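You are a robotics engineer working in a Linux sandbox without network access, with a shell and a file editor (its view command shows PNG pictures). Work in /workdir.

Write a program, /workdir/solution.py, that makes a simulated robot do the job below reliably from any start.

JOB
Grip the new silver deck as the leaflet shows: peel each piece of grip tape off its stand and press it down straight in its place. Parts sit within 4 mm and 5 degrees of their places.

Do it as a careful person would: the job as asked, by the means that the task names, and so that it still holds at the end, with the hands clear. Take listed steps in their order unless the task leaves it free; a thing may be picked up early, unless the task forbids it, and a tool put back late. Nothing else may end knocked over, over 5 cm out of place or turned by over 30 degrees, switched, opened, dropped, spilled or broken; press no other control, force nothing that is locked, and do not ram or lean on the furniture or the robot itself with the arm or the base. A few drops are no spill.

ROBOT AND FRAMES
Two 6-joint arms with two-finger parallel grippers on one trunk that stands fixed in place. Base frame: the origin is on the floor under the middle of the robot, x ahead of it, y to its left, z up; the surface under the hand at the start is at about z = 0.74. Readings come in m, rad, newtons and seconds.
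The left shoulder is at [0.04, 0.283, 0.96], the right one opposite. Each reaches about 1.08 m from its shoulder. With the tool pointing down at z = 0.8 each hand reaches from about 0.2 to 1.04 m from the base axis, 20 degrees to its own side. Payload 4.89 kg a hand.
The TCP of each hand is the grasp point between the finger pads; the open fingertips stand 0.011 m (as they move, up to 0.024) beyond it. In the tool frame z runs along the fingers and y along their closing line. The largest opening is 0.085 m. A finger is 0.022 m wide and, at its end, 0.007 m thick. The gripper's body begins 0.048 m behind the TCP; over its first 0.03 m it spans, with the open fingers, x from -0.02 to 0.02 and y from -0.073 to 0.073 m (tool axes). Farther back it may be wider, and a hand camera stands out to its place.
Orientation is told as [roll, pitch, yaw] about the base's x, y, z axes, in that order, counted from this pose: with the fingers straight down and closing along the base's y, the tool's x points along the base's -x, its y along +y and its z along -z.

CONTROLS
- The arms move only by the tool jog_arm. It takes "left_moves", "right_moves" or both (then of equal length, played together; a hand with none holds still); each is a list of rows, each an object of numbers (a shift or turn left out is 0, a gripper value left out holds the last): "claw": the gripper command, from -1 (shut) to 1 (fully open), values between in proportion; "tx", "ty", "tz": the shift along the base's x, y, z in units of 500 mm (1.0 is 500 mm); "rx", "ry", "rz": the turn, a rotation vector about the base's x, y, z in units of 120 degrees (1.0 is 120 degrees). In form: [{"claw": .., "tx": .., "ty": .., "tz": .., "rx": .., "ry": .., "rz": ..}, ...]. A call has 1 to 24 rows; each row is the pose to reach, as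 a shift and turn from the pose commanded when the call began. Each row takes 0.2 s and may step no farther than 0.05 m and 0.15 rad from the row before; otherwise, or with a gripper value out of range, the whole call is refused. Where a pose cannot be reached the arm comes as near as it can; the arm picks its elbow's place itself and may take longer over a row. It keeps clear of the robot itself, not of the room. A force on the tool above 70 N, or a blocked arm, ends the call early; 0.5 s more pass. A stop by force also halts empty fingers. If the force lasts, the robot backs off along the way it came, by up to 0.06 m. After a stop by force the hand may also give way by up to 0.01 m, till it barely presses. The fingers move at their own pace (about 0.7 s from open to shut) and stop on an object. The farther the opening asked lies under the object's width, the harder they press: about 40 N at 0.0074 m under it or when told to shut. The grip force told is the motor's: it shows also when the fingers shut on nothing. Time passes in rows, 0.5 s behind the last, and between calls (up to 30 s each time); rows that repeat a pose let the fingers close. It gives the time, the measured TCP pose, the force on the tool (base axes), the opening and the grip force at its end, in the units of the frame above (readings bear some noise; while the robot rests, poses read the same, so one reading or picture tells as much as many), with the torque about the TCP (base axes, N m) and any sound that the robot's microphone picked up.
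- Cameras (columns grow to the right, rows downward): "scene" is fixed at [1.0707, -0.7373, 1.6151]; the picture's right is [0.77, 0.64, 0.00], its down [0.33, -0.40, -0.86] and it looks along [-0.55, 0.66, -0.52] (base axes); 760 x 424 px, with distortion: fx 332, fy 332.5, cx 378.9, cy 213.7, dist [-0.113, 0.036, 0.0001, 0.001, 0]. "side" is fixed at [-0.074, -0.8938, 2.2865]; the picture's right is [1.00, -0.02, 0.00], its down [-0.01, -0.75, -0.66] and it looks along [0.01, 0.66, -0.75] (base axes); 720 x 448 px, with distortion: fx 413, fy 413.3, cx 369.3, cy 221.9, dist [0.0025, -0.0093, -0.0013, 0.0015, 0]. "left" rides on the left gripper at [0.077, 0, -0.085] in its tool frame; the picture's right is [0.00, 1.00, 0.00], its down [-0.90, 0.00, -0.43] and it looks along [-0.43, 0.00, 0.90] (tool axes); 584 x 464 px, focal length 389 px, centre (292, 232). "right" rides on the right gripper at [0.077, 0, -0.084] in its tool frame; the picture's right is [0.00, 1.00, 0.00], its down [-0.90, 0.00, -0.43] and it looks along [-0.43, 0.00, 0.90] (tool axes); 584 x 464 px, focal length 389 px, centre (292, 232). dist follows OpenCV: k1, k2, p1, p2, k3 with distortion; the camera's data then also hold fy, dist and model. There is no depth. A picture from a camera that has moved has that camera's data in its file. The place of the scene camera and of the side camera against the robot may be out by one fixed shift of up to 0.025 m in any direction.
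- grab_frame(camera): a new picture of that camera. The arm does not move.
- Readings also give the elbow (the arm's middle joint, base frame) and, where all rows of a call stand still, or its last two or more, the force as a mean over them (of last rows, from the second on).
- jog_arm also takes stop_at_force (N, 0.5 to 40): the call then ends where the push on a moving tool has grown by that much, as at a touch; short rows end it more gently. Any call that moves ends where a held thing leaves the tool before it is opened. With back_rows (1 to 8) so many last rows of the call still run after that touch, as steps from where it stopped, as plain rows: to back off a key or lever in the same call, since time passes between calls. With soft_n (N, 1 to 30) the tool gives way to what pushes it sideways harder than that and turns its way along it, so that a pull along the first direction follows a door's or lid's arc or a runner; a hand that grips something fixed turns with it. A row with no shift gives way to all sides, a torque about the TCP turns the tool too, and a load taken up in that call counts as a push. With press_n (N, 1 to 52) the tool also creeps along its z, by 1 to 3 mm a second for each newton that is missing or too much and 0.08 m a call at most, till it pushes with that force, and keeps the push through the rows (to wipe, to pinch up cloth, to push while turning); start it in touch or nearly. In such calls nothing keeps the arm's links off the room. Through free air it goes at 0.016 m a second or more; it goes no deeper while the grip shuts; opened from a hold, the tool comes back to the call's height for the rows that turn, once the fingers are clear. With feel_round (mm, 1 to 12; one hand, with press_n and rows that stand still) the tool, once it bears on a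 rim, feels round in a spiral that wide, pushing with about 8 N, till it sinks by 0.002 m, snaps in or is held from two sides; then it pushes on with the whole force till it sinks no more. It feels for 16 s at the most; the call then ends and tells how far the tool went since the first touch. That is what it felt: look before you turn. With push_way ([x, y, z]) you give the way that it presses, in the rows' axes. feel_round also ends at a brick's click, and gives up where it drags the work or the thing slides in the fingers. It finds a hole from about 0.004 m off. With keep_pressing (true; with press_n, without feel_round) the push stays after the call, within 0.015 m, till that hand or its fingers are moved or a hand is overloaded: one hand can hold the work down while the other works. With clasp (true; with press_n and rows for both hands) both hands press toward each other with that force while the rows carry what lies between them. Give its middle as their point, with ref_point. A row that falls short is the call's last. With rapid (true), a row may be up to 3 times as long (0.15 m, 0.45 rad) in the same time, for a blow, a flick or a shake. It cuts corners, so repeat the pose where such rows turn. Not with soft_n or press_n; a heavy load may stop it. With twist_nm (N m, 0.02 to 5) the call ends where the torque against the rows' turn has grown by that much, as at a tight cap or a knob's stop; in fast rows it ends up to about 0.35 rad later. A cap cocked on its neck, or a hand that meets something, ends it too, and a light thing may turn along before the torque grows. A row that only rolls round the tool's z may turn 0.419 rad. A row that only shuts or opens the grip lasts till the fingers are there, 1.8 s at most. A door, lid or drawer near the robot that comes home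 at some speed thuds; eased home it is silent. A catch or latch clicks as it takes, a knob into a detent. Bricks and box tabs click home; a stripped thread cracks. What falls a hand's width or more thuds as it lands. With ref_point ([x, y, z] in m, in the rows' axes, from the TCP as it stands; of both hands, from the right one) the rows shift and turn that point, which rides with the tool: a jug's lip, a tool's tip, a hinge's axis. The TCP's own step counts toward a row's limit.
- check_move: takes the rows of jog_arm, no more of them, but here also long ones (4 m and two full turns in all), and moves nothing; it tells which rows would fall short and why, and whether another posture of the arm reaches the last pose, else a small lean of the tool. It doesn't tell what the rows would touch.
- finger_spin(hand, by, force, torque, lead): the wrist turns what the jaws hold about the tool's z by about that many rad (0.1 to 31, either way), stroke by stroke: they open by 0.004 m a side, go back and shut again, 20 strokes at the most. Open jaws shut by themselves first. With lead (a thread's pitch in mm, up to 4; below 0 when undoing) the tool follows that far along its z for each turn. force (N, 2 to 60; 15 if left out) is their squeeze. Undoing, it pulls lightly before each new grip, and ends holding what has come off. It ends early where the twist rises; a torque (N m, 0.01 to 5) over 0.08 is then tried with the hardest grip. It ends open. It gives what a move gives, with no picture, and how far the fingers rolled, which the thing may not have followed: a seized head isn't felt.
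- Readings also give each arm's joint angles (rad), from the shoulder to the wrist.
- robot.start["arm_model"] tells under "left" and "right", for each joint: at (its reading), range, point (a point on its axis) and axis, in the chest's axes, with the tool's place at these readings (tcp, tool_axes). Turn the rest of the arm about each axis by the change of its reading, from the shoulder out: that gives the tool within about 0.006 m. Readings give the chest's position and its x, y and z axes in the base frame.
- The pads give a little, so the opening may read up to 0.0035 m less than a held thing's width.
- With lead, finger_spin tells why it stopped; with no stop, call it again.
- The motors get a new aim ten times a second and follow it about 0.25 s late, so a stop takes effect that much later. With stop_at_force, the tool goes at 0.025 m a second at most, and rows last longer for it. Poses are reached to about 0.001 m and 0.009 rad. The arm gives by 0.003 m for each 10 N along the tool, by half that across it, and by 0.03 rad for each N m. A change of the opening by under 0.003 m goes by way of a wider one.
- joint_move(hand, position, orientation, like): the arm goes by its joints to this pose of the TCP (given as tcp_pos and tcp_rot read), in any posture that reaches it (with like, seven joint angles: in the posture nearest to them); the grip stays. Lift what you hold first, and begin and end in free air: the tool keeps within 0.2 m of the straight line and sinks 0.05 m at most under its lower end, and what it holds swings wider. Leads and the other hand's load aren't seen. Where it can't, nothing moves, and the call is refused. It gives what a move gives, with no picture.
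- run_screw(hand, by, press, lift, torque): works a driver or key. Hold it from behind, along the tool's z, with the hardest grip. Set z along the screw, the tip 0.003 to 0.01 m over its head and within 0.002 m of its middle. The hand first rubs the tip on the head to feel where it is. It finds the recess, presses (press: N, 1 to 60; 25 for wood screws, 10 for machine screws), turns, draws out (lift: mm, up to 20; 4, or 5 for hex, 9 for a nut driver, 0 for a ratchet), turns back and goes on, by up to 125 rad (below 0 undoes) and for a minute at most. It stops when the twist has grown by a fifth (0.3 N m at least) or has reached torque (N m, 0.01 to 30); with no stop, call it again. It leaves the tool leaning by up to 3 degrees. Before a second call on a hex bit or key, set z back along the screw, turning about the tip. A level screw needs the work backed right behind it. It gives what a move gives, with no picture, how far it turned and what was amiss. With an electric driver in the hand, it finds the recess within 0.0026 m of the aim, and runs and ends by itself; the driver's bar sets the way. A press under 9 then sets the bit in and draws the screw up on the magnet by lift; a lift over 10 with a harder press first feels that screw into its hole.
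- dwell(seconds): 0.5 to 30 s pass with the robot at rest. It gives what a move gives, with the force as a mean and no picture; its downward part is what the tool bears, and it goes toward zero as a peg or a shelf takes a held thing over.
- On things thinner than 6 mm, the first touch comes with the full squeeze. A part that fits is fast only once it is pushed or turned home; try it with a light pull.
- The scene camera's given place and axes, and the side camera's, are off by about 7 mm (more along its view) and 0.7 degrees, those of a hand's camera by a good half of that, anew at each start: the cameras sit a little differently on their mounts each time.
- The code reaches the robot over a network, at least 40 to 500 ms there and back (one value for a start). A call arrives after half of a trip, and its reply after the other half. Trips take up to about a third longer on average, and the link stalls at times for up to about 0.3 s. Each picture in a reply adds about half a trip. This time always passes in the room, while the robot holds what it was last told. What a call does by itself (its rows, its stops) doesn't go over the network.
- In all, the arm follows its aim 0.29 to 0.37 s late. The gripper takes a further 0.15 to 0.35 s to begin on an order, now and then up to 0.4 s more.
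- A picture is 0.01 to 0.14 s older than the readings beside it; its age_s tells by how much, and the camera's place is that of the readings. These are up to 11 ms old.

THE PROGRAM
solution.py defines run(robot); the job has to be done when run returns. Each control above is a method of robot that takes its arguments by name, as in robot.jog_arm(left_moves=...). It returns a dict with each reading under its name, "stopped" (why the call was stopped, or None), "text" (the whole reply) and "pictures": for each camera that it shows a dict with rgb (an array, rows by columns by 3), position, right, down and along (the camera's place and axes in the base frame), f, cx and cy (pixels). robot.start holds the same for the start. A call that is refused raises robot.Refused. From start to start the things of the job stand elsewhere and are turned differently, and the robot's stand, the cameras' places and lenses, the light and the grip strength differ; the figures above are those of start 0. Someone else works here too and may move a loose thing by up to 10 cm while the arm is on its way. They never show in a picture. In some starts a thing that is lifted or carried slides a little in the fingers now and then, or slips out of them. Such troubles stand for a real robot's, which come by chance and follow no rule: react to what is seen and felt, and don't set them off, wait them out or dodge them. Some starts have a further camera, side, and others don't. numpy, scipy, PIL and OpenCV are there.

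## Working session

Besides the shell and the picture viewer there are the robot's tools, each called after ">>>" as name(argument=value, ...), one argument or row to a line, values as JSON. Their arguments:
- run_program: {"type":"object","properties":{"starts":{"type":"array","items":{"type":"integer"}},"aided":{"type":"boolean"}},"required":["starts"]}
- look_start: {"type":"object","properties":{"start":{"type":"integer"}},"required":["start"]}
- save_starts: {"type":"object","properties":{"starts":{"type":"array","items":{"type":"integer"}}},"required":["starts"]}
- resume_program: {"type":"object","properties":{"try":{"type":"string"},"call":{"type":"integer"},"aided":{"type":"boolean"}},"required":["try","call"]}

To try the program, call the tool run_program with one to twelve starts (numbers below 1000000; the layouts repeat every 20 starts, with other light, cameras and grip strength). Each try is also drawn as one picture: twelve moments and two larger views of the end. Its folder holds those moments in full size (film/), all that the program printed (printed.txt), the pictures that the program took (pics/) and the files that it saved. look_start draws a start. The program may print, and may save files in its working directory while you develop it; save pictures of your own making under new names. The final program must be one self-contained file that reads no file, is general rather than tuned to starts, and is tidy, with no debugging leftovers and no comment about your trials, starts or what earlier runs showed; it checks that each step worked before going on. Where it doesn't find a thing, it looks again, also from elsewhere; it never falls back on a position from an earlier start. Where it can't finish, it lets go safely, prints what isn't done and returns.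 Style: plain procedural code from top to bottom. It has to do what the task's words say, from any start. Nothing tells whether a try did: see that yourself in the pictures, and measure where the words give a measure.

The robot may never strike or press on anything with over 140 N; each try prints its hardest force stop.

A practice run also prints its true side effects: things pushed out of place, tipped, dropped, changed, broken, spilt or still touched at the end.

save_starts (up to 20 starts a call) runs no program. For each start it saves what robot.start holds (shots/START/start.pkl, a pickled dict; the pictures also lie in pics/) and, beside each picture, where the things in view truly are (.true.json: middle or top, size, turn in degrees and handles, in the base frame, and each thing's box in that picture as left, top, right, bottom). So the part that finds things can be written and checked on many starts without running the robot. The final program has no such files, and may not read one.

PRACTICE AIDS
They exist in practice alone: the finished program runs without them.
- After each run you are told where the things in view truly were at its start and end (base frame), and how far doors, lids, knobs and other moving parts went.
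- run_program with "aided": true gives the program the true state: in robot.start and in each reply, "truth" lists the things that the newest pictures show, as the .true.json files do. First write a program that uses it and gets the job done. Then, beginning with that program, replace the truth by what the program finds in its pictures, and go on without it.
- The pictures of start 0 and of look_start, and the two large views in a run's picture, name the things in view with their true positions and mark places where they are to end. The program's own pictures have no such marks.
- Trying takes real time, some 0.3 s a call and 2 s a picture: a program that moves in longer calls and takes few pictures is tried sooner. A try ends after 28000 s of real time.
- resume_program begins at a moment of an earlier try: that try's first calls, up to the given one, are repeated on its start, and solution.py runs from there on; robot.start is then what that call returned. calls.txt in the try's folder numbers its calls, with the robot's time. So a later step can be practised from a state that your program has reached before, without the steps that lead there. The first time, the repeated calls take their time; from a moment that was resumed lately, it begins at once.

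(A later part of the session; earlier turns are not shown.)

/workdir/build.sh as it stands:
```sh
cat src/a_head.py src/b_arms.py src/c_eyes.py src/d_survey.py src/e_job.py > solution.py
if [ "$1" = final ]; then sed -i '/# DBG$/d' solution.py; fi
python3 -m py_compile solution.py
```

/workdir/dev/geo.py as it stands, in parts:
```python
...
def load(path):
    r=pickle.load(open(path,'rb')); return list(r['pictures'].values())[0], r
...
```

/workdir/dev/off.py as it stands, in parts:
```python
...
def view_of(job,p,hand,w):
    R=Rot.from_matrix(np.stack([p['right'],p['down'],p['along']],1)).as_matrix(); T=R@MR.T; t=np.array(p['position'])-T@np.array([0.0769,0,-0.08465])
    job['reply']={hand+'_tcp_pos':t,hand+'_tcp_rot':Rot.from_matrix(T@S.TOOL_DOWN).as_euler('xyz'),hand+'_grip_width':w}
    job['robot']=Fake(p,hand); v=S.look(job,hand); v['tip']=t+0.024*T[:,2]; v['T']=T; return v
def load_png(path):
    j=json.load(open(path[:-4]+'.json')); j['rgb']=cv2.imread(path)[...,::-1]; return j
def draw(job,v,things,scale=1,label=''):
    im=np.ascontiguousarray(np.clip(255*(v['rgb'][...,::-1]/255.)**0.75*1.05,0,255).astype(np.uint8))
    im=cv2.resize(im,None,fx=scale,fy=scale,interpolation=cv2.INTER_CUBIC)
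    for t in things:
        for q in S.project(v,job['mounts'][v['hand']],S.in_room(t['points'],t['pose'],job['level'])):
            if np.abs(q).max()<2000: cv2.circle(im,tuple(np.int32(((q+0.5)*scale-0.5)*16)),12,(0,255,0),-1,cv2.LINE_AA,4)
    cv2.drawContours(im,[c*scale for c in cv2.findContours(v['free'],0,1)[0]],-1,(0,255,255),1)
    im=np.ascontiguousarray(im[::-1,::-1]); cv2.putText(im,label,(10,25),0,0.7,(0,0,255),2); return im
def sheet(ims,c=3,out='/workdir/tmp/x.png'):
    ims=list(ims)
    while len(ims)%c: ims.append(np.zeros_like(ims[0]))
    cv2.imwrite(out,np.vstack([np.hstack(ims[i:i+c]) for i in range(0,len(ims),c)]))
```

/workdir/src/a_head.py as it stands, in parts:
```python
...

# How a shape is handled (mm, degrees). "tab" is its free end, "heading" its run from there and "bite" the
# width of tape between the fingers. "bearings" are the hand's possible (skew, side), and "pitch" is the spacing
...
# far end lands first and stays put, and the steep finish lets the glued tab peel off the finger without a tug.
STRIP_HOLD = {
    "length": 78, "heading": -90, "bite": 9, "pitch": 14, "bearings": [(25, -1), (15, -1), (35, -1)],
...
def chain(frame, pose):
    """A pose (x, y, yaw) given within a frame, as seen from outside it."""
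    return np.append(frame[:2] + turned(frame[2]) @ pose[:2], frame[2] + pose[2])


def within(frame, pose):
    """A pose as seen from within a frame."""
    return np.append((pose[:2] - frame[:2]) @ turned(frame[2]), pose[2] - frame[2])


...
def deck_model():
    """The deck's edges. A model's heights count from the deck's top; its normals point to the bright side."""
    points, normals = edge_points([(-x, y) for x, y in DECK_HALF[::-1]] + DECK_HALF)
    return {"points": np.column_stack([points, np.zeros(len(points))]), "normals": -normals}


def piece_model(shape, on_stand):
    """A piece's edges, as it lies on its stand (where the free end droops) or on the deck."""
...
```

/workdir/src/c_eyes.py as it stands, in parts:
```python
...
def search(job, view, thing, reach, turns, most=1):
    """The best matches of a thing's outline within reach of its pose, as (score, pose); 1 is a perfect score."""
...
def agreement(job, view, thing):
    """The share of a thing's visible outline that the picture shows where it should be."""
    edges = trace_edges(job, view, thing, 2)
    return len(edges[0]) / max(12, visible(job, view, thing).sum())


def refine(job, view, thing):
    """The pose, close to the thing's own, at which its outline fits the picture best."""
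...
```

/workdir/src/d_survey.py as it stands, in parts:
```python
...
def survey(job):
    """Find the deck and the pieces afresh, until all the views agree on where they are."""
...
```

View /workdir/runs/030_start73/film.png

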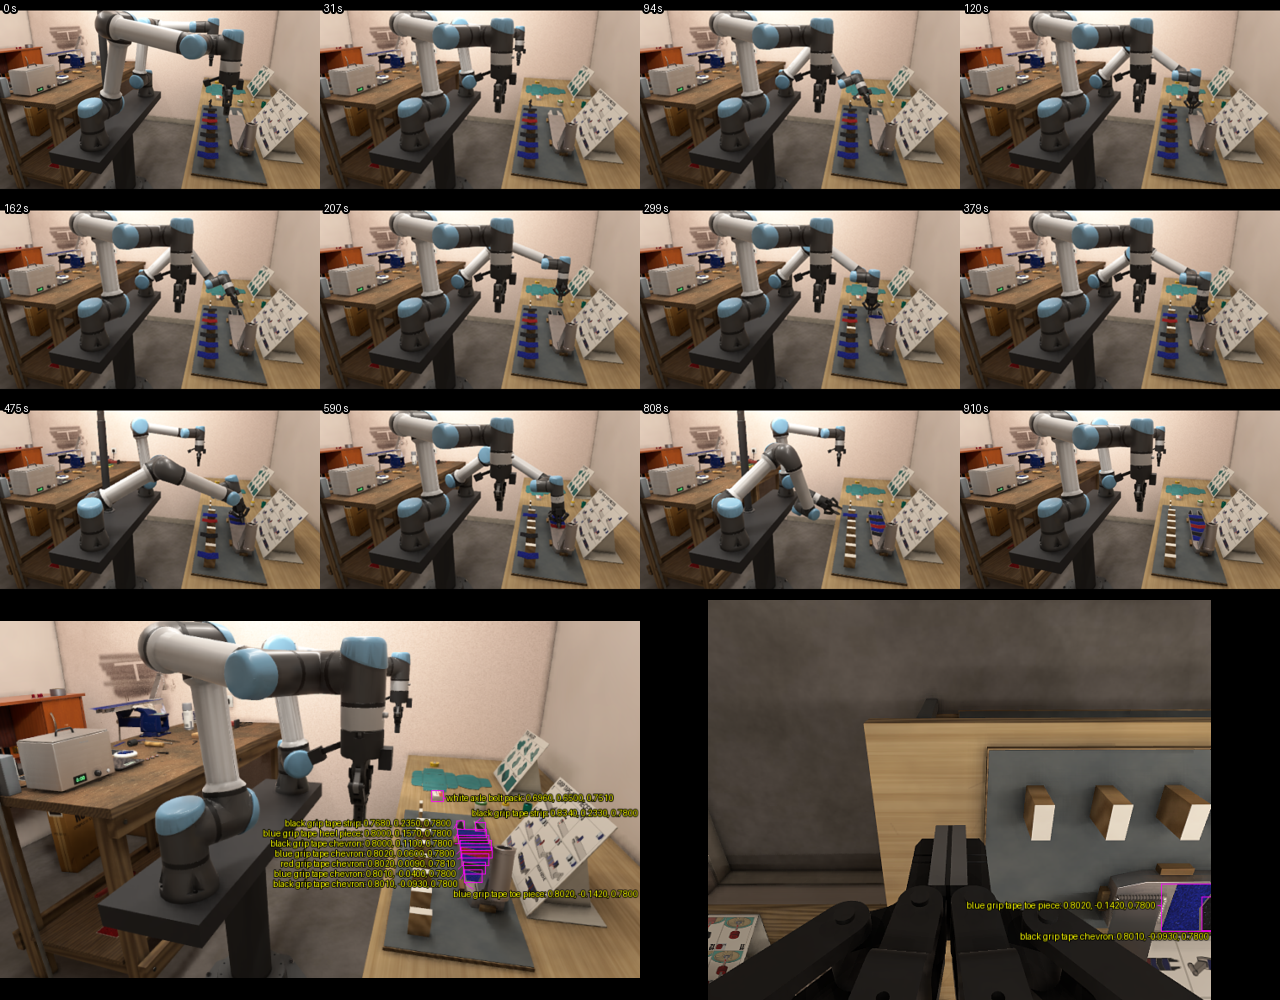

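View /workdir/tmp/x.png

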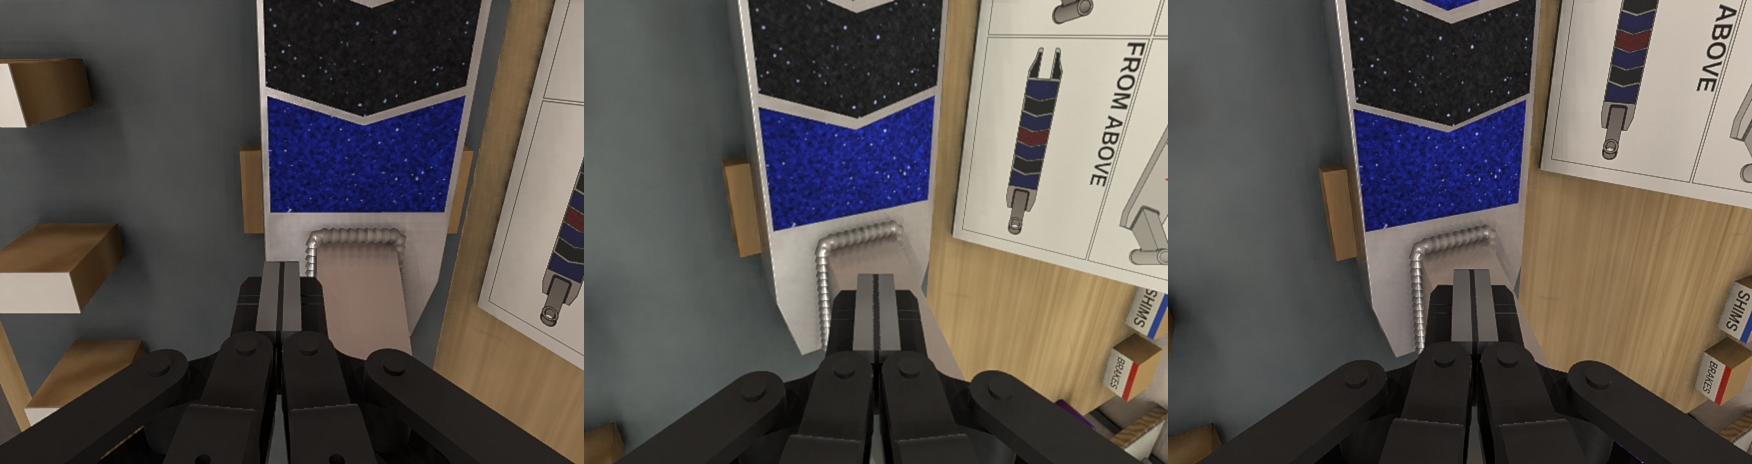

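```bash
cd /workdir; python3 - <<'E'
s=open('src/a_head.py').read()
a=s.index('# How a shape is handled'); b=s.index('STRIP_HOLD = {')
s=s[:a]+'''# How a shape is handled (mm, degrees):
#   tab, heading, length  the middle of its free end, and which way and how far it runs from there
#   bite                  the width of tape between the fingers
#   pitch                 the spacing of the presses across it
#   bearings              the hand's possible (skew, side), best first
#   lay                   the fingertips' way down as (along from the tab, height, slope): the far end lands
#                         first and stays put, and the steep finish lets the tab peel off the finger without a tug
'''+s[b:]
open('src/a_head.py','w').write(s)
E
bash build.sh final; python3 - <<'E'
import ast,builtins,collections
src=open('/workdir/solution.py').read(); t=ast.parse(src)
loads=collections.Counter(n.id for n in ast.walk(t) if isinstance(n,ast.Name) and isinstance(n.ctx,ast.Load))
top=set()
for n in t.body:
    if isinstance(n,(ast.FunctionDef,ast.ClassDef)): top.add(n.name)
    elif isinstance(n,ast.Assign): top|={x.id for x in ast.walk(n) if isinstance(x,ast.Name) and isinstance(x.ctx,ast.Store)}
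    elif isinstance(n,(ast.Import,ast.ImportFrom)): top|={a.asname or a.name for a in n.names}
print('unused top',[k for k in top if not loads[k]])
for f in t.body:
    if isinstance(f,ast.FunctionDef):
        st={x.id for x in ast.walk(f) if isinstance(x,ast.Name) and isinstance(x.ctx,ast.Store)}|{x.arg for x in ast.walk(f) if isinstance(x,ast.arg)}|{x.name for x in ast.walk(f) if isinstance(x,(ast.FunctionDef,ast.ExceptHandler)) and x is not f}
        ld={x.id for x in ast.walk(f) if isinstance(x,ast.Name) and isinstance(x.ctx,ast.Load)}
        un=st-ld-{'_'}; nd=ld-st-top-set(dir(builtins))
        if un or nd or not ast.get_docstring(f): print(f.name,'unused',un,'undefined',nd)
E
grep -n -i "open(\|truth\|start \|trial\|debug" solution.py; wc -l solution.py; sed -n 1,78p solution.py; cp solution.py dev/sol_final.py
```

```text
unused top ['run']
search unused {'score'} undefined set()
790 solution.py
"""Lay the nine pieces of grip tape on the scooter deck, in the leaflet's order.

The hand cameras find the deck and the pieces by their outlines. Each piece is
pinched by the end that overhangs its stand, peeled off, laid far end first,
measured, laid anew if it is off, let go and pressed down all over.
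"""
import cv2
import numpy as np
from scipy.optimize import least_squares
from scipy.spatial.transform import Rotation

MM = 0.001
UP = np.array([0.0, 0.0, 1.0])
HANDS = ("left", "right")

# The kit, in mm. x runs across the deck and y toward its rear; the deck's own
# origin is the middle of the edge between its two prongs.
DECK_HALF = [(19, 0), (19, 90), (29, 90), (33, 84), (36, 61), (50.8, 25), (50.8, -412), (40, -453)]
OUTLINES = {
    "near strip": [(12.5, -39), (-12.5, -39), (-12.5, -19), (0.4, 17), (3.5, 39), (12.5, 39)],
    "far strip": [(-12.5, 39), (-3.5, 39), (-0.4, 17), (12.5, -19), (12.5, -39), (-12.5, -39)],
    "heel piece": [(-47, 30), (47, 30), (47, -16.2), (0, -30), (-47, -16.2)],
    "chevron": [(-47, 30), (0, 16.2), (47, 30), (47, -16.2), (0, -30), (-47, -16.2)],
    "toe piece": [(-47, 30), (0, 16.2), (47, 30), (47, -30), (-47, -30)],
}
STAND_HEIGHT = 32.6  # of a piece on its stand, over the deck's top
OVERHANG = 33.5  # of its free end
FIRST_LEVEL = 0.74 + 40 * MM  # the deck's top, 40 mm over the table, until it is measured

# The leaflet's steps: colour, shape and the place of the piece's middle on the deck.
STEPS = [
    ("black", "near strip", (-35, 40)),
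    ("black", "far strip", (35, 40)),
    ("blue", "heel piece", (0, -36)),
    ("black", "chevron", (0, -86.5)),
    ("blue", "chevron", (0, -137)),
    ("red", "chevron", (0, -187.5)),
    ("blue", "chevron", (0, -238)),
    ("black", "chevron", (0, -288.5)),
    ("blue", "toe piece", (0, -339)),
]

# How a shape is handled (mm, degrees):
#   tab, heading, length  the middle of its free end, and which way and how far it runs from there
#   bite                  the width of tape between the fingers
#   pitch                 the spacing of the presses across it
#   bearings              the hand's possible (skew, side), best first
#   lay                   the fingertips' way down as (along from the tab, height, slope): the far end lands
#                         first and stays put, and the steep finish lets the tab peel off the finger without a tug
STRIP_HOLD = {
    "length": 78, "heading": -90, "bite": 9, "pitch": 14, "bearings": [(25, -1), (15, -1), (35, -1)],
    "lay": [(46.4, 68, 45), (43.3, 56.5, 45), (33.2, 49.5, 45), (24.6, 39.6, 47), (19.7, 29.7, 50), (17, 19.8, 54),
            (14.7, 12, 57), (14.6, 10, 65), (14.7, 9, 73), (15.1, 8.5, 80)],
}
WIDE_HOLD = {
    "tab": (-47, 2), "length": 94, "heading": 0, "bite": 22, "pitch": 24,
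    "bearings": [(0, 1), (-15, -1), (-25, -1), (-35, -1), (15, 1), (25, 1)],
    "lay": [(61, 86, 45), (57, 73, 45), (48, 69.7, 45), (37.4, 61.5, 45), (27.4, 49.2, 47), (21.5, 36.9, 50),
            (17.5, 24.6, 53), (14.9, 14, 57), (15.3, 13, 65), (16.1, 12.4, 73), (16.9, 12, 80)],
}
HOLDS = {
    "near strip": {**STRIP_HOLD, "tab": (8, 39)},
    "far strip": {**STRIP_HOLD, "tab": (-8, 39)},
    "heel piece": WIDE_HOLD,
    "chevron": WIDE_HOLD,
    "toe piece": {**WIDE_HOLD, "bearings": [(0, 1)]},  # the head tube leaves no room for a skewed hand
}

# The gripper. A finger is two hulls of (back from the tip, outward, half width), in mm.
TIP = 24 * MM
FINGER_HULLS = [
    [(0, 0, 11), (0, 7.5, 11), (37, 0, 11), (37, 12, 11)],
    [(36, -1, 14), (36, 14, 14), (43, 28, 14), (87, 55, 20), (87, -42, 20)],
]
TOOL_DOWN = np.diag([-1.0, 1.0, -1.0])
FAST, CARRY, STEADY, SLOW, FINE = np.array([40, 28, 14, 5, 3]) * MM  # travel in one row
PRESS_FORCE = 24
```

>>> run_program(
  starts=[100,101,102,104,106,108,111,112,113,117,118,119],
)

```text
start 100: the program ran to its end; ended at 843 s after 340 calls; force stops 0; side effects: none; picture: runs/031_start100/film.png
truly, at the start (base frame, m): black grip tape strip middle [0.572, 0.367, 0.812], turned -90.0 degrees; black grip tape strip middle [0.57, 0.272, 0.812], turned -90.0 degrees; blue grip tape heel piece middle [0.571, -0.112, 0.811], turned -90.0 degrees; black grip tape chevron middle [0.571, 0.173, 0.811], turned -90.0 degrees; blue grip tape chevron middle [0.571, -0.297, 0.811], turned -90.0 degrees; red grip tape chevron middle [0.571, -0.015, 0.811], turned -90.0 degrees; blue grip tape chevron middle [0.571, -0.391, 0.811], turned -90.0 degrees; black grip tape chevron middle [0.571,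 -0.203, 0.811], turned -90.0 degrees; blue grip tape toe piece middle [0.571, 0.079, 0.811], turned -90.0 degrees; grease pot middle [0.826, -0.555, 0.762], turned -100.0 degrees; threadlock dropper middle [0.926, -0.56, 0.779], turned 90.0 degrees; grip tape kit board middle [0.666, -0.02, 0.776], turned -90.0 degrees
truly, at the end (base frame, m): black grip tape strip middle [0.72, 0.234, 0.78], turned -90.0 degrees; black grip tape strip middle [0.785, 0.233, 0.78], turned -90.0 degrees; blue grip tape heel piece middle [0.749, 0.156, 0.78], turned -90.0 degrees; black grip tape chevron middle [0.752, 0.109, 0.78], turned -90.0 degrees; blue grip tape chevron middle [0.751, 0.058, 0.78], turned -89.0 degrees; red grip tape chevron middle [0.75, 0.007, 0.78], turned -90.0 degrees; blue grip tape chevron middle [0.75, -0.044, 0.78], turned -90.0 degrees; black grip tape chevron middle [0.752, -0.095, 0.78], turned -90.0 degrees; blue grip tape toe piece middle [0.752, -0.143, 0.78], turned -90.0 degrees; white axle bolt pack middle [0.646, 0.65, 0.751], turned -86.0 degrees
All nine pieces are pressed down in their places.

start 101: the program ran to its end; ended at 763 s after 328 calls; force stops 0; side effects: none; picture: runs/031_start101/film.png
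truly, at the start (base frame, m): black grip tape strip middle [0.672, 0.367, 0.812], turned -90.0 degrees; black grip tape strip middle [0.67, 0.272, 0.812], turned -90.0 degrees; blue grip tape heel piece middle [0.671, -0.112, 0.811], turned -90.0 degrees; black grip tape chevron middle [0.671, 0.172, 0.811], turned -90.0 degrees; blue grip tape chevron middle [0.671, -0.298, 0.811], turned -90.0 degrees; red grip tape chevron middle [0.671, -0.016, 0.811], turned -90.0 degrees; blue grip tape chevron middle [0.671, -0.392, 0.811], turned -90.0 degrees; black grip tape chevron middle [0.671, -0.204, 0.811], turned -90.0 degrees; blue grip tape toe piece middle [0.671, 0.079, 0.811], turned -90.0 degrees; grip tape kit board middle [0.766, -0.02, 0.776], turned -90.0 degrees; new silver scooter deck middle [0.851, -0.041, 0.856], turned -90.0 degrees
truly, at the end (base frame, m): black grip tape strip middle [0.821, 0.233, 0.78], turned -90.0 degrees; black grip tape strip middle [0.884, 0.233, 0.78], turned -90.0 degrees; blue grip tape heel piece middle [0.851, 0.156, 0.78], turned -90.0 degrees; black grip tape chevron middle [0.851, 0.108, 0.78], turned -90.0 degrees; blue grip tape chevron middle [0.852, 0.058, 0.78], turned -90.0 degrees; red grip tape chevron middle [0.85, 0.008, 0.78], turned -90.0 degrees; blue grip tape chevron middle [0.852, -0.042, 0.781], turned -90.0 degrees; black grip tape chevron middle [0.852, -0.093, 0.78], turned -90.0 degrees; blue grip tape toe piece middle [0.851, -0.145, 0.78], turned -90.0 degrees; white axle bolt pack middle [0.746, 0.65, 0.751], turned -86.0 degrees
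All nine pieces are pressed down in their places.

start 102: the program ran to its end; ended at 889 s after 335 calls; force stops 0; side effects: none; picture: runs/031_start102/film.png
truly, at the start (base frame, m): black grip tape strip middle [0.622, 0.367, 0.812], turned -90.0 degrees; black grip tape strip middle [0.62, 0.272, 0.812], turned -90.0 degrees; blue grip tape heel piece middle [0.621, -0.112, 0.811], turned -90.0 degrees; black grip tape chevron middle [0.621, 0.173, 0.811], turned -90.0 degrees; blue grip tape chevron middle [0.621, -0.297, 0.811], turned -90.0 degrees; red grip tape chevron middle [0.621, -0.015, 0.811], turned -90.0 degrees; blue grip tape chevron middle [0.621, -0.391, 0.811], turned -90.0 degrees; black grip tape chevron middle [0.621, -0.203, 0.811], turned -90.0 degrees; blue grip tape toe piece middle [0.621, 0.079, 0.811], turned -90.0 degrees; grip tape kit board middle [0.716, -0.02, 0.776], turned -90.0 degrees; grease pot middle [0.876, -0.555, 0.762], turned -100.0 degrees; new silver scooter deck middle [0.801, -0.041, 0.856], turned -90.0 degrees
truly, at the end (base frame, m): black grip tape strip middle [0.77, 0.234, 0.78], turned -90.0 degrees; black grip tape strip middle [0.833, 0.233, 0.78], turned -90.0 degrees; blue grip tape heel piece middle [0.8, 0.158, 0.78], turned -90.0 degrees; black grip tape chevron middle [0.801, 0.108, 0.78], turned -90.0 degrees; blue grip tape chevron middle [0.801, 0.06, 0.78], turned -90.0 degrees; red grip tape chevron middle [0.802, 0.008, 0.78], turned -90.0 degrees; blue grip tape chevron middle [0.801, -0.041, 0.78], turned -90.0 degrees; black grip tape chevron middle [0.801, -0.093, 0.78], turned -90.0 degrees; blue grip tape toe piece middle [0.801, -0.143,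 0.78], turned -90.0 degrees; white axle bolt pack middle [0.696, 0.65, 0.751], turned -86.0 degrees
All nine pieces are pressed down in their places.

start 104: the program ran to its end; ended at 850 s after 338 calls; force stops 0; side effects: none; picture: runs/031_start104/film.png
truly, at the start (base frame, m): black grip tape strip middle [0.622, 0.317, 0.812], turned -90.0 degrees; black grip tape strip middle [0.62, 0.222, 0.812], turned -90.0 degrees; blue grip tape heel piece middle [0.621, -0.162, 0.811], turned -90.0 degrees; black grip tape chevron middle [0.621, 0.123, 0.811], turned -90.0 degrees; blue grip tape chevron middle [0.621, -0.347, 0.811], turned -90.0 degrees; red grip tape chevron middle [0.621, -0.065, 0.811], turned -90.0 degrees; blue grip tape chevron middle [0.621, -0.441, 0.811], turned -90.0 degrees; black grip tape chevron middle [0.621, -0.253, 0.811], turned -90.0 degrees; blue grip tape toe piece middle [0.621, 0.029, 0.811], turned -90.0 degrees; grip tape kit board middle [0.716, -0.07, 0.776], turned -90.0 degrees; new silver scooter deck middle [0.801, -0.091, 0.856], turned -90.0 degrees
truly, at the end (base frame, m): black grip tape strip middle [0.769, 0.184, 0.78], turned -90.0 degrees; black grip tape strip middle [0.834, 0.184, 0.78], turned -90.0 degrees; blue grip tape heel piece middle [0.8, 0.105, 0.78], turned -90.0 degrees; black grip tape chevron middle [0.8, 0.058, 0.78], turned -90.0 degrees; blue grip tape chevron middle [0.801, 0.008, 0.78], turned -90.0 degrees; red grip tape chevron middle [0.802, -0.043, 0.78], turned -90.0 degrees; blue grip tape chevron middle [0.799, -0.095, 0.78], turned -89.0 degrees; black grip tape chevron middle [0.802, -0.144, 0.78], turned -90.0 degrees; blue grip tape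 toe piece middle [0.801, -0.194, 0.78], turned -90.0 degrees; white axle bolt pack middle [0.696, 0.6, 0.751], turned -86.0 degrees
All nine pieces are pressed down in their places.

start 106: the program ran to its end; ended at 886 s after 356 calls; force stops 0; side effects: none; picture: runs/031_start106/film.png
truly, at the start (base frame, m): black grip tape strip middle [0.672, 0.467, 0.812], turned -90.0 degrees; black grip tape strip middle [0.67, 0.372, 0.812], turned -90.0 degrees; blue grip tape heel piece middle [0.671, -0.012, 0.811], turned -90.0 degrees; black grip tape chevron middle [0.671, 0.272, 0.811], turned -90.0 degrees; blue grip tape chevron middle [0.671, -0.198, 0.811], turned -90.0 degrees; red grip tape chevron middle [0.671, 0.084, 0.811], turned -90.0 degrees; blue grip tape chevron middle [0.671, -0.292, 0.811], turned -90.0 degrees; black grip tape chevron middle [0.671, -0.104, 0.811], turned -90.0 degrees; blue grip tape toe piece middle [0.671, 0.179, 0.811], turned -90.0 degrees; grip tape kit board middle [0.766, 0.08, 0.776], turned -90.0 degrees; new silver scooter deck middle [0.851, 0.059, 0.856], turned -90.0 degrees
truly, at the end (base frame, m): black grip tape strip middle [0.82, 0.334, 0.78], turned -90.0 degrees; black grip tape strip middle [0.882, 0.333, 0.78], turned -88.0 degrees; blue grip tape heel piece middle [0.85, 0.257, 0.78], turned -90.0 degrees; black grip tape chevron middle [0.849, 0.209, 0.78], turned -90.0 degrees; blue grip tape chevron middle [0.851, 0.158, 0.78], turned -90.0 degrees; red grip tape chevron middle [0.851, 0.106, 0.78], turned -90.0 degrees; blue grip tape chevron middle [0.85, 0.056, 0.78], turned -90.0 degrees; black grip tape chevron middle [0.851, 0.008, 0.78], turned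 -90.0 degrees; blue grip tape toe piece middle [0.85, -0.044, 0.78], turned -90.0 degrees
All nine pieces are pressed down in their places.

start 108: the program ran to its end; ended at 882 s after 330 calls; force stops 0; side effects: none; picture: runs/031_start108/film.png
truly, at the start (base frame, m): black grip tape strip middle [0.572, 0.317, 0.812], turned -90.0 degrees; black grip tape strip middle [0.57, 0.222, 0.812], turned -90.0 degrees; blue grip tape heel piece middle [0.571, -0.162, 0.811], turned -90.0 degrees; black grip tape chevron middle [0.571, 0.123, 0.811], turned -90.0 degrees; blue grip tape chevron middle [0.571, -0.347, 0.811], turned -90.0 degrees; red grip tape chevron middle [0.571, -0.065, 0.811], turned -90.0 degrees; blue grip tape chevron middle [0.571, -0.441, 0.811], turned -90.0 degrees; black grip tape chevron middle [0.571, -0.253, 0.811], turned -90.0 degrees; blue grip tape toe piece middle [0.571, 0.029, 0.811], turned -90.0 degrees; grip tape kit board middle [0.666, -0.07, 0.776], turned -90.0 degrees; grease pot middle [0.826, -0.605, 0.762], turned -100.0 degrees; new silver scooter deck middle [0.751, -0.091, 0.856], turned -90.0 degrees; threadlock dropper middle [0.926, -0.61, 0.779], turned 90.0 degrees
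truly, at the end (base frame, m): black grip tape strip middle [0.719, 0.184, 0.78], turned -90.0 degrees; black grip tape strip middle [0.782, 0.183, 0.78], turned -90.0 degrees; blue grip tape heel piece middle [0.751, 0.106, 0.78], turned -90.0 degrees; black grip tape chevron middle [0.751, 0.058, 0.78], turned -90.0 degrees; blue grip tape chevron middle [0.751, 0.008, 0.78], turned -90.0 degrees; red grip tape chevron middle [0.75, -0.043, 0.78], turned -90.0 degrees; blue grip tape chevron middle [0.75, -0.093, 0.78], turned -90.0 degrees; black grip tape chevron middle [0.752, -0.144, 0.78], turned -90.0 degrees; blue grip tape toe piece middle [0.751, -0.194, 0.78], turned -90.0 degrees; white axle bolt pack middle [0.646, 0.6, 0.751], turned -86.0 degrees
All nine pieces are pressed down in their places.

start 111: the program ran to its end; ended at 154 s after 63 calls; force stops 0; side effects: none; picture: runs/031_start111/film.png
truly, at the start (base frame, m): black grip tape strip middle [0.572, 0.267, 0.812], turned -90.0 degrees; black grip tape strip middle [0.57, 0.172, 0.812], turned -90.0 degrees; blue grip tape heel piece middle [0.571, -0.212, 0.811], turned -90.0 degrees; black grip tape chevron middle [0.571, 0.073, 0.811], turned -90.0 degrees; blue grip tape chevron middle [0.571, -0.397, 0.811], turned -90.0 degrees; red grip tape chevron middle [0.571, -0.115, 0.811], turned -90.0 degrees; blue grip tape chevron middle [0.571, -0.491, 0.811], turned -90.0 degrees; black grip tape chevron middle [0.571, -0.303, 0.811], turned -90.0 degrees; blue grip tape toe piece middle [0.571, -0.021, 0.811], turned -90.0 degrees; grip tape kit board middle [0.666, -0.12, 0.776], turned -90.0 degrees
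truly, at the end (base frame, m): black grip tape strip middle [0.718, 0.134, 0.78], turned -90.0 degrees; black grip tape strip middle [0.57, 0.172, 0.812], turned -90.0 degrees; blue grip tape heel piece middle [0.571, -0.212, 0.811], turned -90.0 degrees; black grip tape chevron middle [0.571, 0.072, 0.811], turned -90.0 degrees; blue grip tape chevron middle [0.571, -0.398, 0.811], turned -90.0 degrees; red grip tape chevron middle [0.571, -0.116, 0.811], turned -90.0 degrees; blue grip tape chevron middle [0.571, -0.492, 0.811], turned -90.0 degrees; black grip tape chevron middle [0.571, -0.304, 0.811], turned -90.0 degrees; blue grip tape toe piece middle [0.571, -0.021, 0.811], turned -90.0 degrees; white axle bolt pack middle [0.646, 0.55, 0.751], turned -86.0 degrees
Stopped: the black near strip is no longer on the deck.
Not done: piece 1, the black near strip, is not pressed down in its place.
Not done: piece 2, the black far strip, is not pressed down in its place.
Not done: piece 3, the blue heel piece, is not pressed down in its place.
Not done: piece 4, the black chevron, is not pressed down in its place.
Not done: piece 5, the blue chevron, is not pressed down in its place.
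Not done: piece 6, the red chevron, is not pressed down in its place.
Not done: piece 7, the blue chevron, is not pressed down in its place.
Not done: piece 8, the black chevron, is not pressed down in its place.
Not done: piece 9, the blue toe piece, is not pressed down in its place.

start 112: the program ran to its end; ended at 920 s after 334 calls; force stops 0; side effects: none; picture: runs/031_start112/film.png
truly, at the start (base frame, m): black grip tape strip middle [0.672, 0.267, 0.812], turned -90.0 degrees; black grip tape strip middle [0.67, 0.172, 0.812], turned -90.0 degrees; blue grip tape heel piece middle [0.671, -0.212, 0.811], turned -90.0 degrees; black grip tape chevron middle [0.671, 0.072, 0.811], turned -90.0 degrees; blue grip tape chevron middle [0.671, -0.398, 0.811], turned -90.0 degrees; red grip tape chevron middle [0.671, -0.116, 0.811], turned -90.0 degrees; blue grip tape chevron middle [0.671, -0.492, 0.811], turned -90.0 degrees; black grip tape chevron middle [0.671, -0.304, 0.811], turned -90.0 degrees; blue grip tape toe piece middle [0.671, -0.021, 0.811], turned -90.0 degrees
truly, at the end (base frame, m): black grip tape strip middle [0.822, 0.133, 0.78], turned -90.0 degrees; black grip tape strip middle [0.884, 0.133, 0.78], turned -90.0 degrees; blue grip tape heel piece middle [0.851, 0.057, 0.78], turned -90.0 degrees; black grip tape chevron middle [0.854, 0.008, 0.78], turned -90.0 degrees; blue grip tape chevron middle [0.852, -0.041, 0.781], turned -90.0 degrees; red grip tape chevron middle [0.851, -0.092, 0.78], turned -90.0 degrees; blue grip tape chevron middle [0.85, -0.142, 0.78], turned -90.0 degrees; black grip tape chevron middle [0.85, -0.193, 0.78], turned -90.0 degrees; blue grip tape toe piece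 middle [0.851, -0.244, 0.78], turned -90.0 degrees; white axle bolt pack middle [0.746, 0.55, 0.751], turned -86.0 degrees
All nine pieces are pressed down in their places.

start 113: the program ran to its end; ended at 803 s after 336 calls; force stops 0; side effects: none; picture: runs/031_start113/film.png
truly, at the start (base frame, m): black grip tape strip middle [0.622, 0.367, 0.812], turned -90.0 degrees; black grip tape strip middle [0.62, 0.272, 0.812], turned -90.0 degrees; blue grip tape heel piece middle [0.621, -0.112, 0.811], turned -90.0 degrees; black grip tape chevron middle [0.621, 0.172, 0.811], turned -90.0 degrees; blue grip tape chevron middle [0.621, -0.298, 0.811], turned -90.0 degrees; red grip tape chevron middle [0.621, -0.016, 0.811], turned -90.0 degrees; blue grip tape chevron middle [0.621, -0.392, 0.811], turned -90.0 degrees; black grip tape chevron middle [0.621, -0.204, 0.811], turned -90.0 degrees; blue grip tape toe piece middle [0.621, 0.079, 0.811], turned -90.0 degrees; grip tape kit board middle [0.716, -0.02, 0.776], turned -90.0 degrees; new silver scooter deck middle [0.801, -0.041, 0.856], turned -90.0 degrees
truly, at the end (base frame, m): black grip tape strip middle [0.77, 0.234, 0.78], turned -90.0 degrees; black grip tape strip middle [0.833, 0.232, 0.78], turned -90.0 degrees; blue grip tape heel piece middle [0.8, 0.156, 0.78], turned -90.0 degrees; black grip tape chevron middle [0.801, 0.107, 0.78], turned -90.0 degrees; blue grip tape chevron middle [0.802, 0.059, 0.78], turned -90.0 degrees; red grip tape chevron middle [0.802, 0.006, 0.78], turned -90.0 degrees; blue grip tape chevron middle [0.801, -0.044, 0.78], turned -90.0 degrees; black grip tape chevron middle [0.8, -0.094, 0.78], turned -90.0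 degrees; blue grip tape toe piece middle [0.801, -0.144, 0.78], turned -91.0 degrees; white axle bolt pack middle [0.696, 0.65, 0.751], turned -86.0 degrees
All nine pieces are pressed down in their places.

start 117: the program ran to its end; ended at 920 s after 344 calls; force stops 0; side effects: none; picture: runs/031_start117/film.png
truly, at the start (base frame, m): black grip tape strip middle [0.722, 0.267, 0.812], turned -90.0 degrees; black grip tape strip middle [0.72, 0.172, 0.812], turned -90.0 degrees; blue grip tape heel piece middle [0.721, -0.212, 0.811], turned -90.0 degrees; black grip tape chevron middle [0.721, 0.073, 0.811], turned -90.0 degrees; blue grip tape chevron middle [0.721, -0.397, 0.811], turned -90.0 degrees; red grip tape chevron middle [0.721, -0.115, 0.811], turned -90.0 degrees; blue grip tape chevron middle [0.721, -0.491, 0.811], turned -90.0 degrees; black grip tape chevron middle [0.721, -0.303, 0.811], turned -90.0 degrees; blue grip tape toe piece middle [0.721, -0.021, 0.811], turned -90.0 degrees
truly, at the end (base frame, m): black grip tape strip middle [0.869, 0.134, 0.78], turned -90.0 degrees; black grip tape strip middle [0.932, 0.134, 0.78], turned -90.0 degrees; blue grip tape heel piece middle [0.902, 0.058, 0.78], turned -90.0 degrees; black grip tape chevron middle [0.902, 0.008, 0.78], turned -90.0 degrees; blue grip tape chevron middle [0.901, -0.042, 0.78], turned -90.0 degrees; red grip tape chevron middle [0.9, -0.093, 0.78], turned -90.0 degrees; blue grip tape chevron middle [0.9, -0.142, 0.78], turned -90.0 degrees; black grip tape chevron middle [0.903, -0.194, 0.78], turned -90.0 degrees; blue grip tape toe piece middle [0.901, -0.244, 0.78], turned -90.0 degrees; white axle bolt pack middle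 [0.796, 0.55, 0.751], turned -86.0 degrees
All nine pieces are pressed down in their places.

start 118: the program ran to its end; ended at 865 s after 350 calls; force stops 0; side effects: none; picture: runs/031_start118/film.png
truly, at the start (base frame, m): black grip tape strip middle [0.772, 0.367, 0.812], turned -90.0 degrees; black grip tape strip middle [0.77, 0.272, 0.812], turned -90.0 degrees; blue grip tape heel piece middle [0.771, -0.112, 0.811], turned -90.0 degrees; black grip tape chevron middle [0.771, 0.173, 0.811], turned -90.0 degrees; blue grip tape chevron middle [0.771, -0.297, 0.811], turned -90.0 degrees; red grip tape chevron middle [0.771, -0.015, 0.811], turned -90.0 degrees; blue grip tape chevron middle [0.771, -0.391, 0.811], turned -90.0 degrees; black grip tape chevron middle [0.771, -0.203, 0.811], turned -90.0 degrees; blue grip tape toe piece middle [0.771, 0.079, 0.811], turned -90.0 degrees
truly, at the end (base frame, m): black grip tape strip middle [0.918, 0.234, 0.78], turned -90.0 degrees; black grip tape strip middle [0.984, 0.234, 0.78], turned -90.0 degrees; blue grip tape heel piece middle [0.951, 0.156, 0.78], turned -90.0 degrees; black grip tape chevron middle [0.951, 0.108, 0.78], turned -90.0 degrees; blue grip tape chevron middle [0.951, 0.058, 0.78], turned -90.0 degrees; red grip tape chevron middle [0.951, 0.008, 0.78], turned -90.0 degrees; blue grip tape chevron middle [0.949, -0.042, 0.78], turned -90.0 degrees; black grip tape chevron middle [0.949, -0.092, 0.78], turned -89.0 degrees; blue grip tape toe piece middle [0.95, -0.143, 0.781], turned -90.0 degrees
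All nine pieces are pressed down in their places.

start 119: the program ran to its end; ended at 918 s after 339 calls; force stops 0; side effects: none; picture: runs/031_start119/film.png
truly, at the start (base frame, m): black grip tape strip middle [0.672, 0.367, 0.812], turned -90.0 degrees; black grip tape strip middle [0.67, 0.272, 0.812], turned -90.0 degrees; blue grip tape heel piece middle [0.671, -0.112, 0.811], turned -90.0 degrees; black grip tape chevron middle [0.671, 0.173, 0.811], turned -90.0 degrees; blue grip tape chevron middle [0.671, -0.297, 0.811], turned -90.0 degrees; red grip tape chevron middle [0.671, -0.015, 0.811], turned -90.0 degrees; blue grip tape chevron middle [0.671, -0.391, 0.811], turned -90.0 degrees; black grip tape chevron middle [0.671, -0.203, 0.811], turned -90.0 degrees; blue grip tape toe piece middle [0.671, 0.079, 0.811], turned -90.0 degrees; new silver scooter deck middle [0.851, -0.041, 0.856], turned -90.0 degrees
truly, at the end (base frame, m): black grip tape strip middle [0.819, 0.234, 0.78], turned -89.0 degrees; black grip tape strip middle [0.882, 0.234, 0.78], turned -90.0 degrees; blue grip tape heel piece middle [0.85, 0.157, 0.78], turned -90.0 degrees; black grip tape chevron middle [0.852, 0.108, 0.78], turned -90.0 degrees; blue grip tape chevron middle [0.851, 0.058, 0.78], turned -90.0 degrees; red grip tape chevron middle [0.851, 0.007, 0.78], turned -90.0 degrees; blue grip tape chevron middle [0.851, -0.042, 0.781], turned -90.0 degrees; black grip tape chevron middle [0.851, -0.092, 0.78], turned -90.0 degrees; blue grip tape toe piece middle [0.851, -0.142, 0.78], turned -90.0 degrees; white axle bolt pack middle [0.746, 0.65, 0.751], turned -86.0 degrees
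All nine pieces are pressed down in their places.
```

```bash
cd /workdir; ls runs/031_start111/pics | grep png | tr '\n' ' '; python3 -c "
import cv2,numpy as np,glob
fs=sorted(glob.glob('runs/031_start111/pics/*_left.png'))[-6:]
t=[cv2.imread(f) for f in fs]; print(fs)
cv2.imwrite('tmp/x.png',np.vstack([np.hstack(t[:3]),np.hstack(t[3:])]))
"; ls dev
```

```text
000_left.png 000_right.png 000_scene.png 000_side.png 005_left.png 008_left.png 010_left.png 013_left.png 015_left.png 019_right.png 021_right.png 024_right.png 026_right.png 031_left.png 038_left.png 040_left.png 044_left.png 046_left.png 053_left.png 055_left.png 063_left.png 074_left.png 078_left.png ['runs/031_start111/pics/046_left.png', 'runs/031_start111/pics/053_left.png', 'runs/031_start111/pics/055_left.png', 'runs/031_start111/pics/063_left.png', 'runs/031_start111/pics/074_left.png', 'runs/031_start111/pics/078_left.png']
bundle0.py
cmp.py
e_job_028.py
elastica.py
expA.py
expB.py
expC.py
expD.py
expE.py
expR.py
exp_arm.py
force.py
geo.py
kin.py
leaf.py
leaf_all.py
leaf_all2.py
leaf_over.py
lib.py
mont.py
off.py
plates.py
sol_016.py
sol_021.py
sol_027.py
sol_final.py
stats.py
tab.py
tab2.py
tab3.py
truth030.py
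```

View /workdir/tmp/x.png

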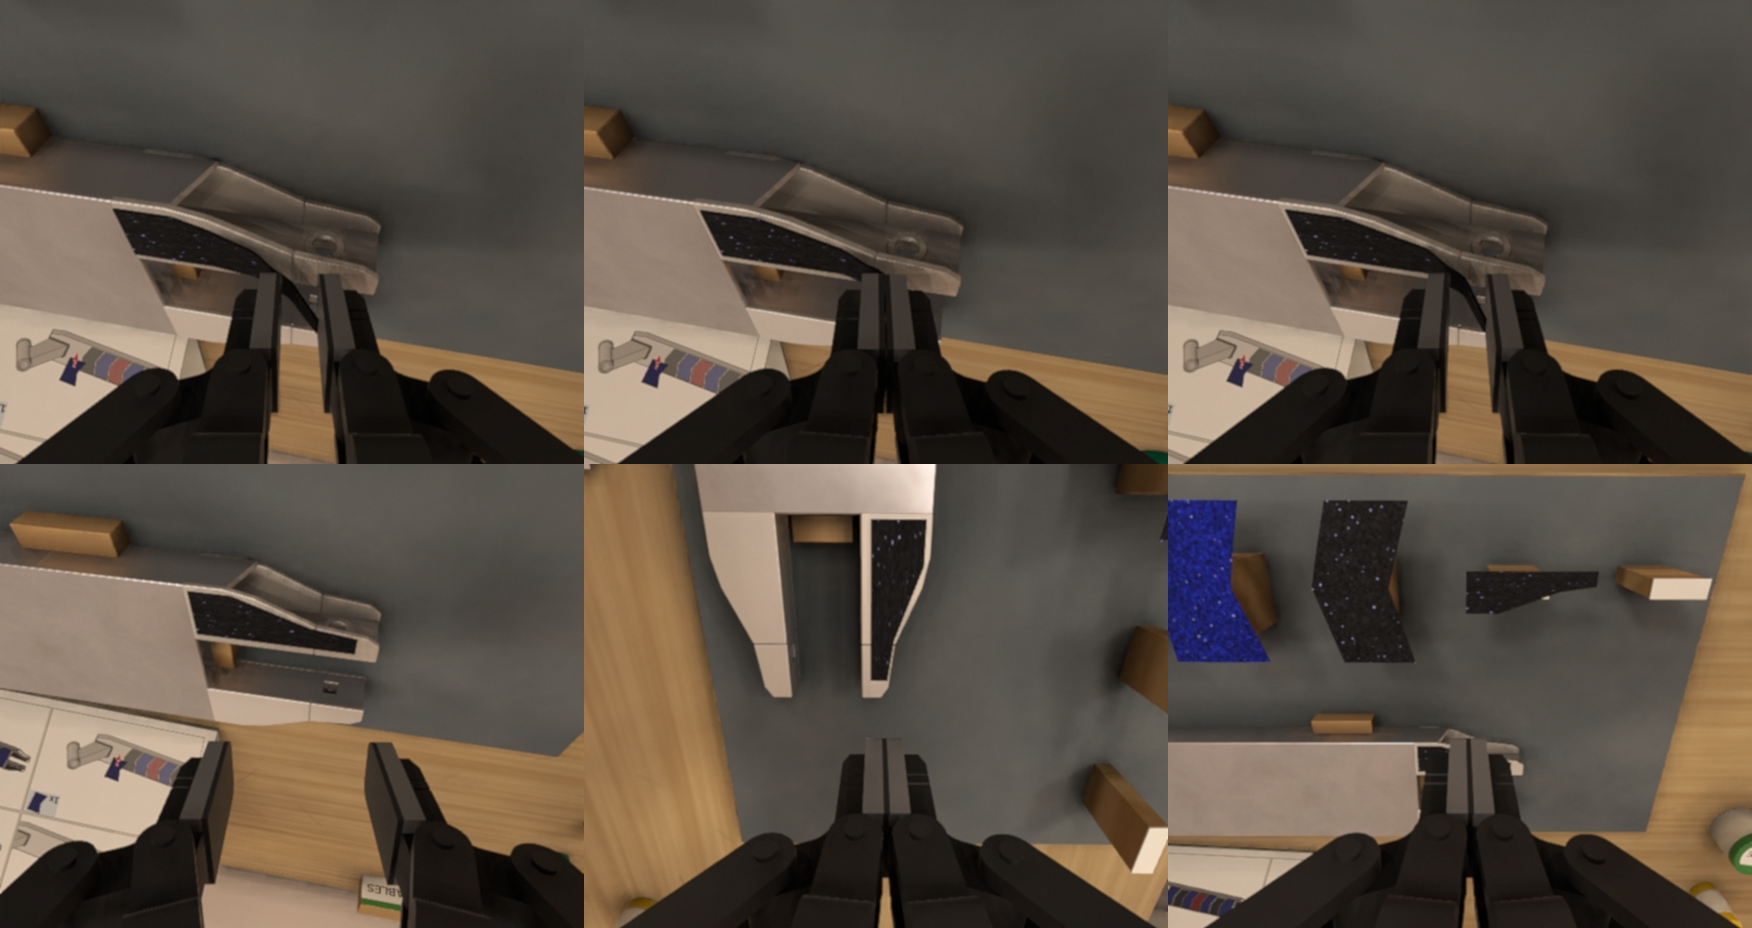

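```bash
cd /workdir; cat dev/off.py; cat runs/031_start111/pics/074_left.json; echo; cat runs/031_start111/pics/005_left.json; echo; cat shots/11/pics/000_left.json; ls runs/031_start111/pics | head
```

```text
import sys,pickle,json,cv2,numpy as np
sys.path.insert(0,'/workdir')
import solution as S
from scipy.spatial.transform import Rotation as Rot
np.set_printoptions(precision=2,suppress=True,linewidth=200)
U=np.array([1000,1000,57.296])
class Fake:
    def __init__(s,p,h): s.p=p; s.h=h
    def grab_frame(s,camera): return {'pictures':{camera:s.p}}
sn,cs=np.sin(np.radians(25.5)),np.cos(np.radians(25.5)); MR=np.array([[0,1,0],[-cs,0,-sn],[-sn,0,cs]]).T
def view_of(job,p,hand,w):
    R=Rot.from_matrix(np.stack([p['right'],p['down'],p['along']],1)).as_matrix(); T=R@MR.T; t=np.array(p['position'])-T@np.array([0.0769,0,-0.08465])
    job['reply']={hand+'_tcp_pos':t,hand+'_tcp_rot':Rot.from_matrix(T@S.TOOL_DOWN).as_euler('xyz'),hand+'_grip_width':w}
    job['robot']=Fake(p,hand); v=S.look(job,hand); v['tip']=t+0.024*T[:,2]; v['T']=T; return v
def load_png(path):
    j=json.load(open(path[:-4]+'.json')); j['rgb']=cv2.imread(path)[...,::-1]; return j
def draw(job,v,things,scale=1,label=''):
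    im=np.ascontiguousarray(np.clip(255*(v['rgb'][...,::-1]/255.)**0.75*1.05,0,255).astype(np.uint8))
    im=cv2.resize(im,None,fx=scale,fy=scale,interpolation=cv2.INTER_CUBIC)
    for t in things:
        for q in S.project(v,job['mounts'][v['hand']],S.in_room(t['points'],t['pose'],job['level'])):
            if np.abs(q).max()<2000: cv2.circle(im,tuple(np.int32(((q+0.5)*scale-0.5)*16)),12,(0,255,0),-1,cv2.LINE_AA,4)
    cv2.drawContours(im,[c*scale for c in cv2.findContours(v['free'],0,1)[0]],-1,(0,255,255),1)
    im=np.ascontiguousarray(im[::-1,::-1]); cv2.putText(im,label,(10,25),0,0.7,(0,0,255),2); return im
def sheet(ims,c=3,out='/workdir/tmp/x.png'):
    ims=list(ims)
    while len(ims)%c: ims.append(np.zeros_like(ims[0]))
    cv2.imwrite(out,np.vstack([np.hstack(ims[i:i+c]) for i in range(0,len(ims),c)]))
{"position": [0.7224, 0.089, 0.9695], "right": [-1.0, -0.0014, 0.0015], "down": [-0.0006, 0.9016, 0.4327], "along": [-0.0019, 0.4327, -0.9016], "f": 389.0, "cx": 292.0, "cy": 232.0, "age_s": 0.093}
{"position": [0.5629, 0.2191, 1.2191], "right": [0.0003, 1.0, 0.0], "down": [0.9031, -0.0003, 0.4293], "along": [0.4293, -0.0001, -0.9031], "f": 389.0, "cx": 292.0, "cy": 232.0, "age_s": 0.074}
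{"position": [0.4729, 0.1086, 1.1134], "right": [-0.0018, 1.0, 0.001], "down": [0.9027, 0.0012, 0.4301], "along": [0.4301, 0.0018, -0.9027], "f": 389.0, "cx": 292.0, "cy": 232.0, "age_s": 0.04}000_left.json
000_left.png
000_right.json
000_right.png
000_scene.json
000_scene.png
000_side.json
000_side.png
005_left.json
005_left.png
```

```bash
cd /workdir; cat > dev/replay.py <<'E'
import sys,glob,os; sys.path.insert(0,'/workdir/dev')
from off import *
def pics(d): return [f for f in sorted(glob.glob(d+'/pics/*.png'),key=lambda f:int(os.path.basename(f).split('_')[0])) if not os.path.basename(f).startswith('000')]
def surveyed(d):
    c='/workdir/tmp/sv_'+os.path.basename(d)+'.pkl'
    if os.path.exists(c): return pickle.load(open(c,'rb'))
    job={'mounts':{h:np.zeros(6) for h in S.HANDS},'level':S.FIRST_LEVEL,'deck':S.deck_model(),'pieces':[]}
    it=iter(pics(d))
    def tv(job,hand,tip,axes):
        f=next(it); assert hand in f; return view_of(job,load_png(f),hand,0.085)
    S.take_view=tv; S.park=lambda *a:None
    S.survey(job); job.pop('robot'); pickle.dump(job,open(c,'wb')); return job
if __name__=='__main__':
    d='runs/031_start111'; job=surveyed(d); print(job['level'],job['deck']['pose']*U,job['mounts'])
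    goal=S.chain(job['deck']['pose'],np.array([-35,40,0])*S.MM)
    laid={**S.piece_model('near strip',False),'pose':goal}; ims=[]
    for n,w in (('063',.044),('074',0.0),('078',0.)):
        v=view_of(job,load_png(f'{d}/pics/{n}_left.png'),'left',w)
        sc,p=S.search(job,v,laid,.02,np.arange(-14,15,2))[0]; q=S.refine(job,v,{**laid,'pose':p}); r=S.refine(job,v,laid)
        print(n,sc,S.within(goal,p)*U,S.within(goal,q)*U,S.agreement(job,v,{**laid,'pose':q}),'from goal',S.within(goal,r)*U,S.agreement(job,v,{**laid,'pose':r}),S.search(job,v,{**laid,'pose':r},.001,[0])[0][0])
        ims.append(draw(job,v,[{**laid,'pose':q}],1))
    sheet(ims)
E
python3 dev/replay.py
```

```text
0.7797412441849998 [750.1   92.45   0.19] {'left': array([-0.  ,  0.  ,  0.  ,  0.  ,  0.  , -0.01]), 'right': array([-0.01,  0.  ,  0.01,  0.01,  0.01, -0.01])}
063 0.9524548649787903 [0. 1. 0.] [0.29 0.74 0.16] 1.0 from goal [0.29 0.75 0.16] 1.0 0.952918291091919
074 0.9512509703636169 [0. 0. 0.] [ 0.45  0.98 -0.13] 0.5806451612903226 from goal [ 0.45  0.98 -0.13] 0.5806451612903226 0.9492243528366089
078 0.13970085978507996 [0. 0. 0.] [-0.25  2.07  0.88] 0.5 from goal [-0.25  2.07  0.88] 0.5 0.1365775167942047
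```

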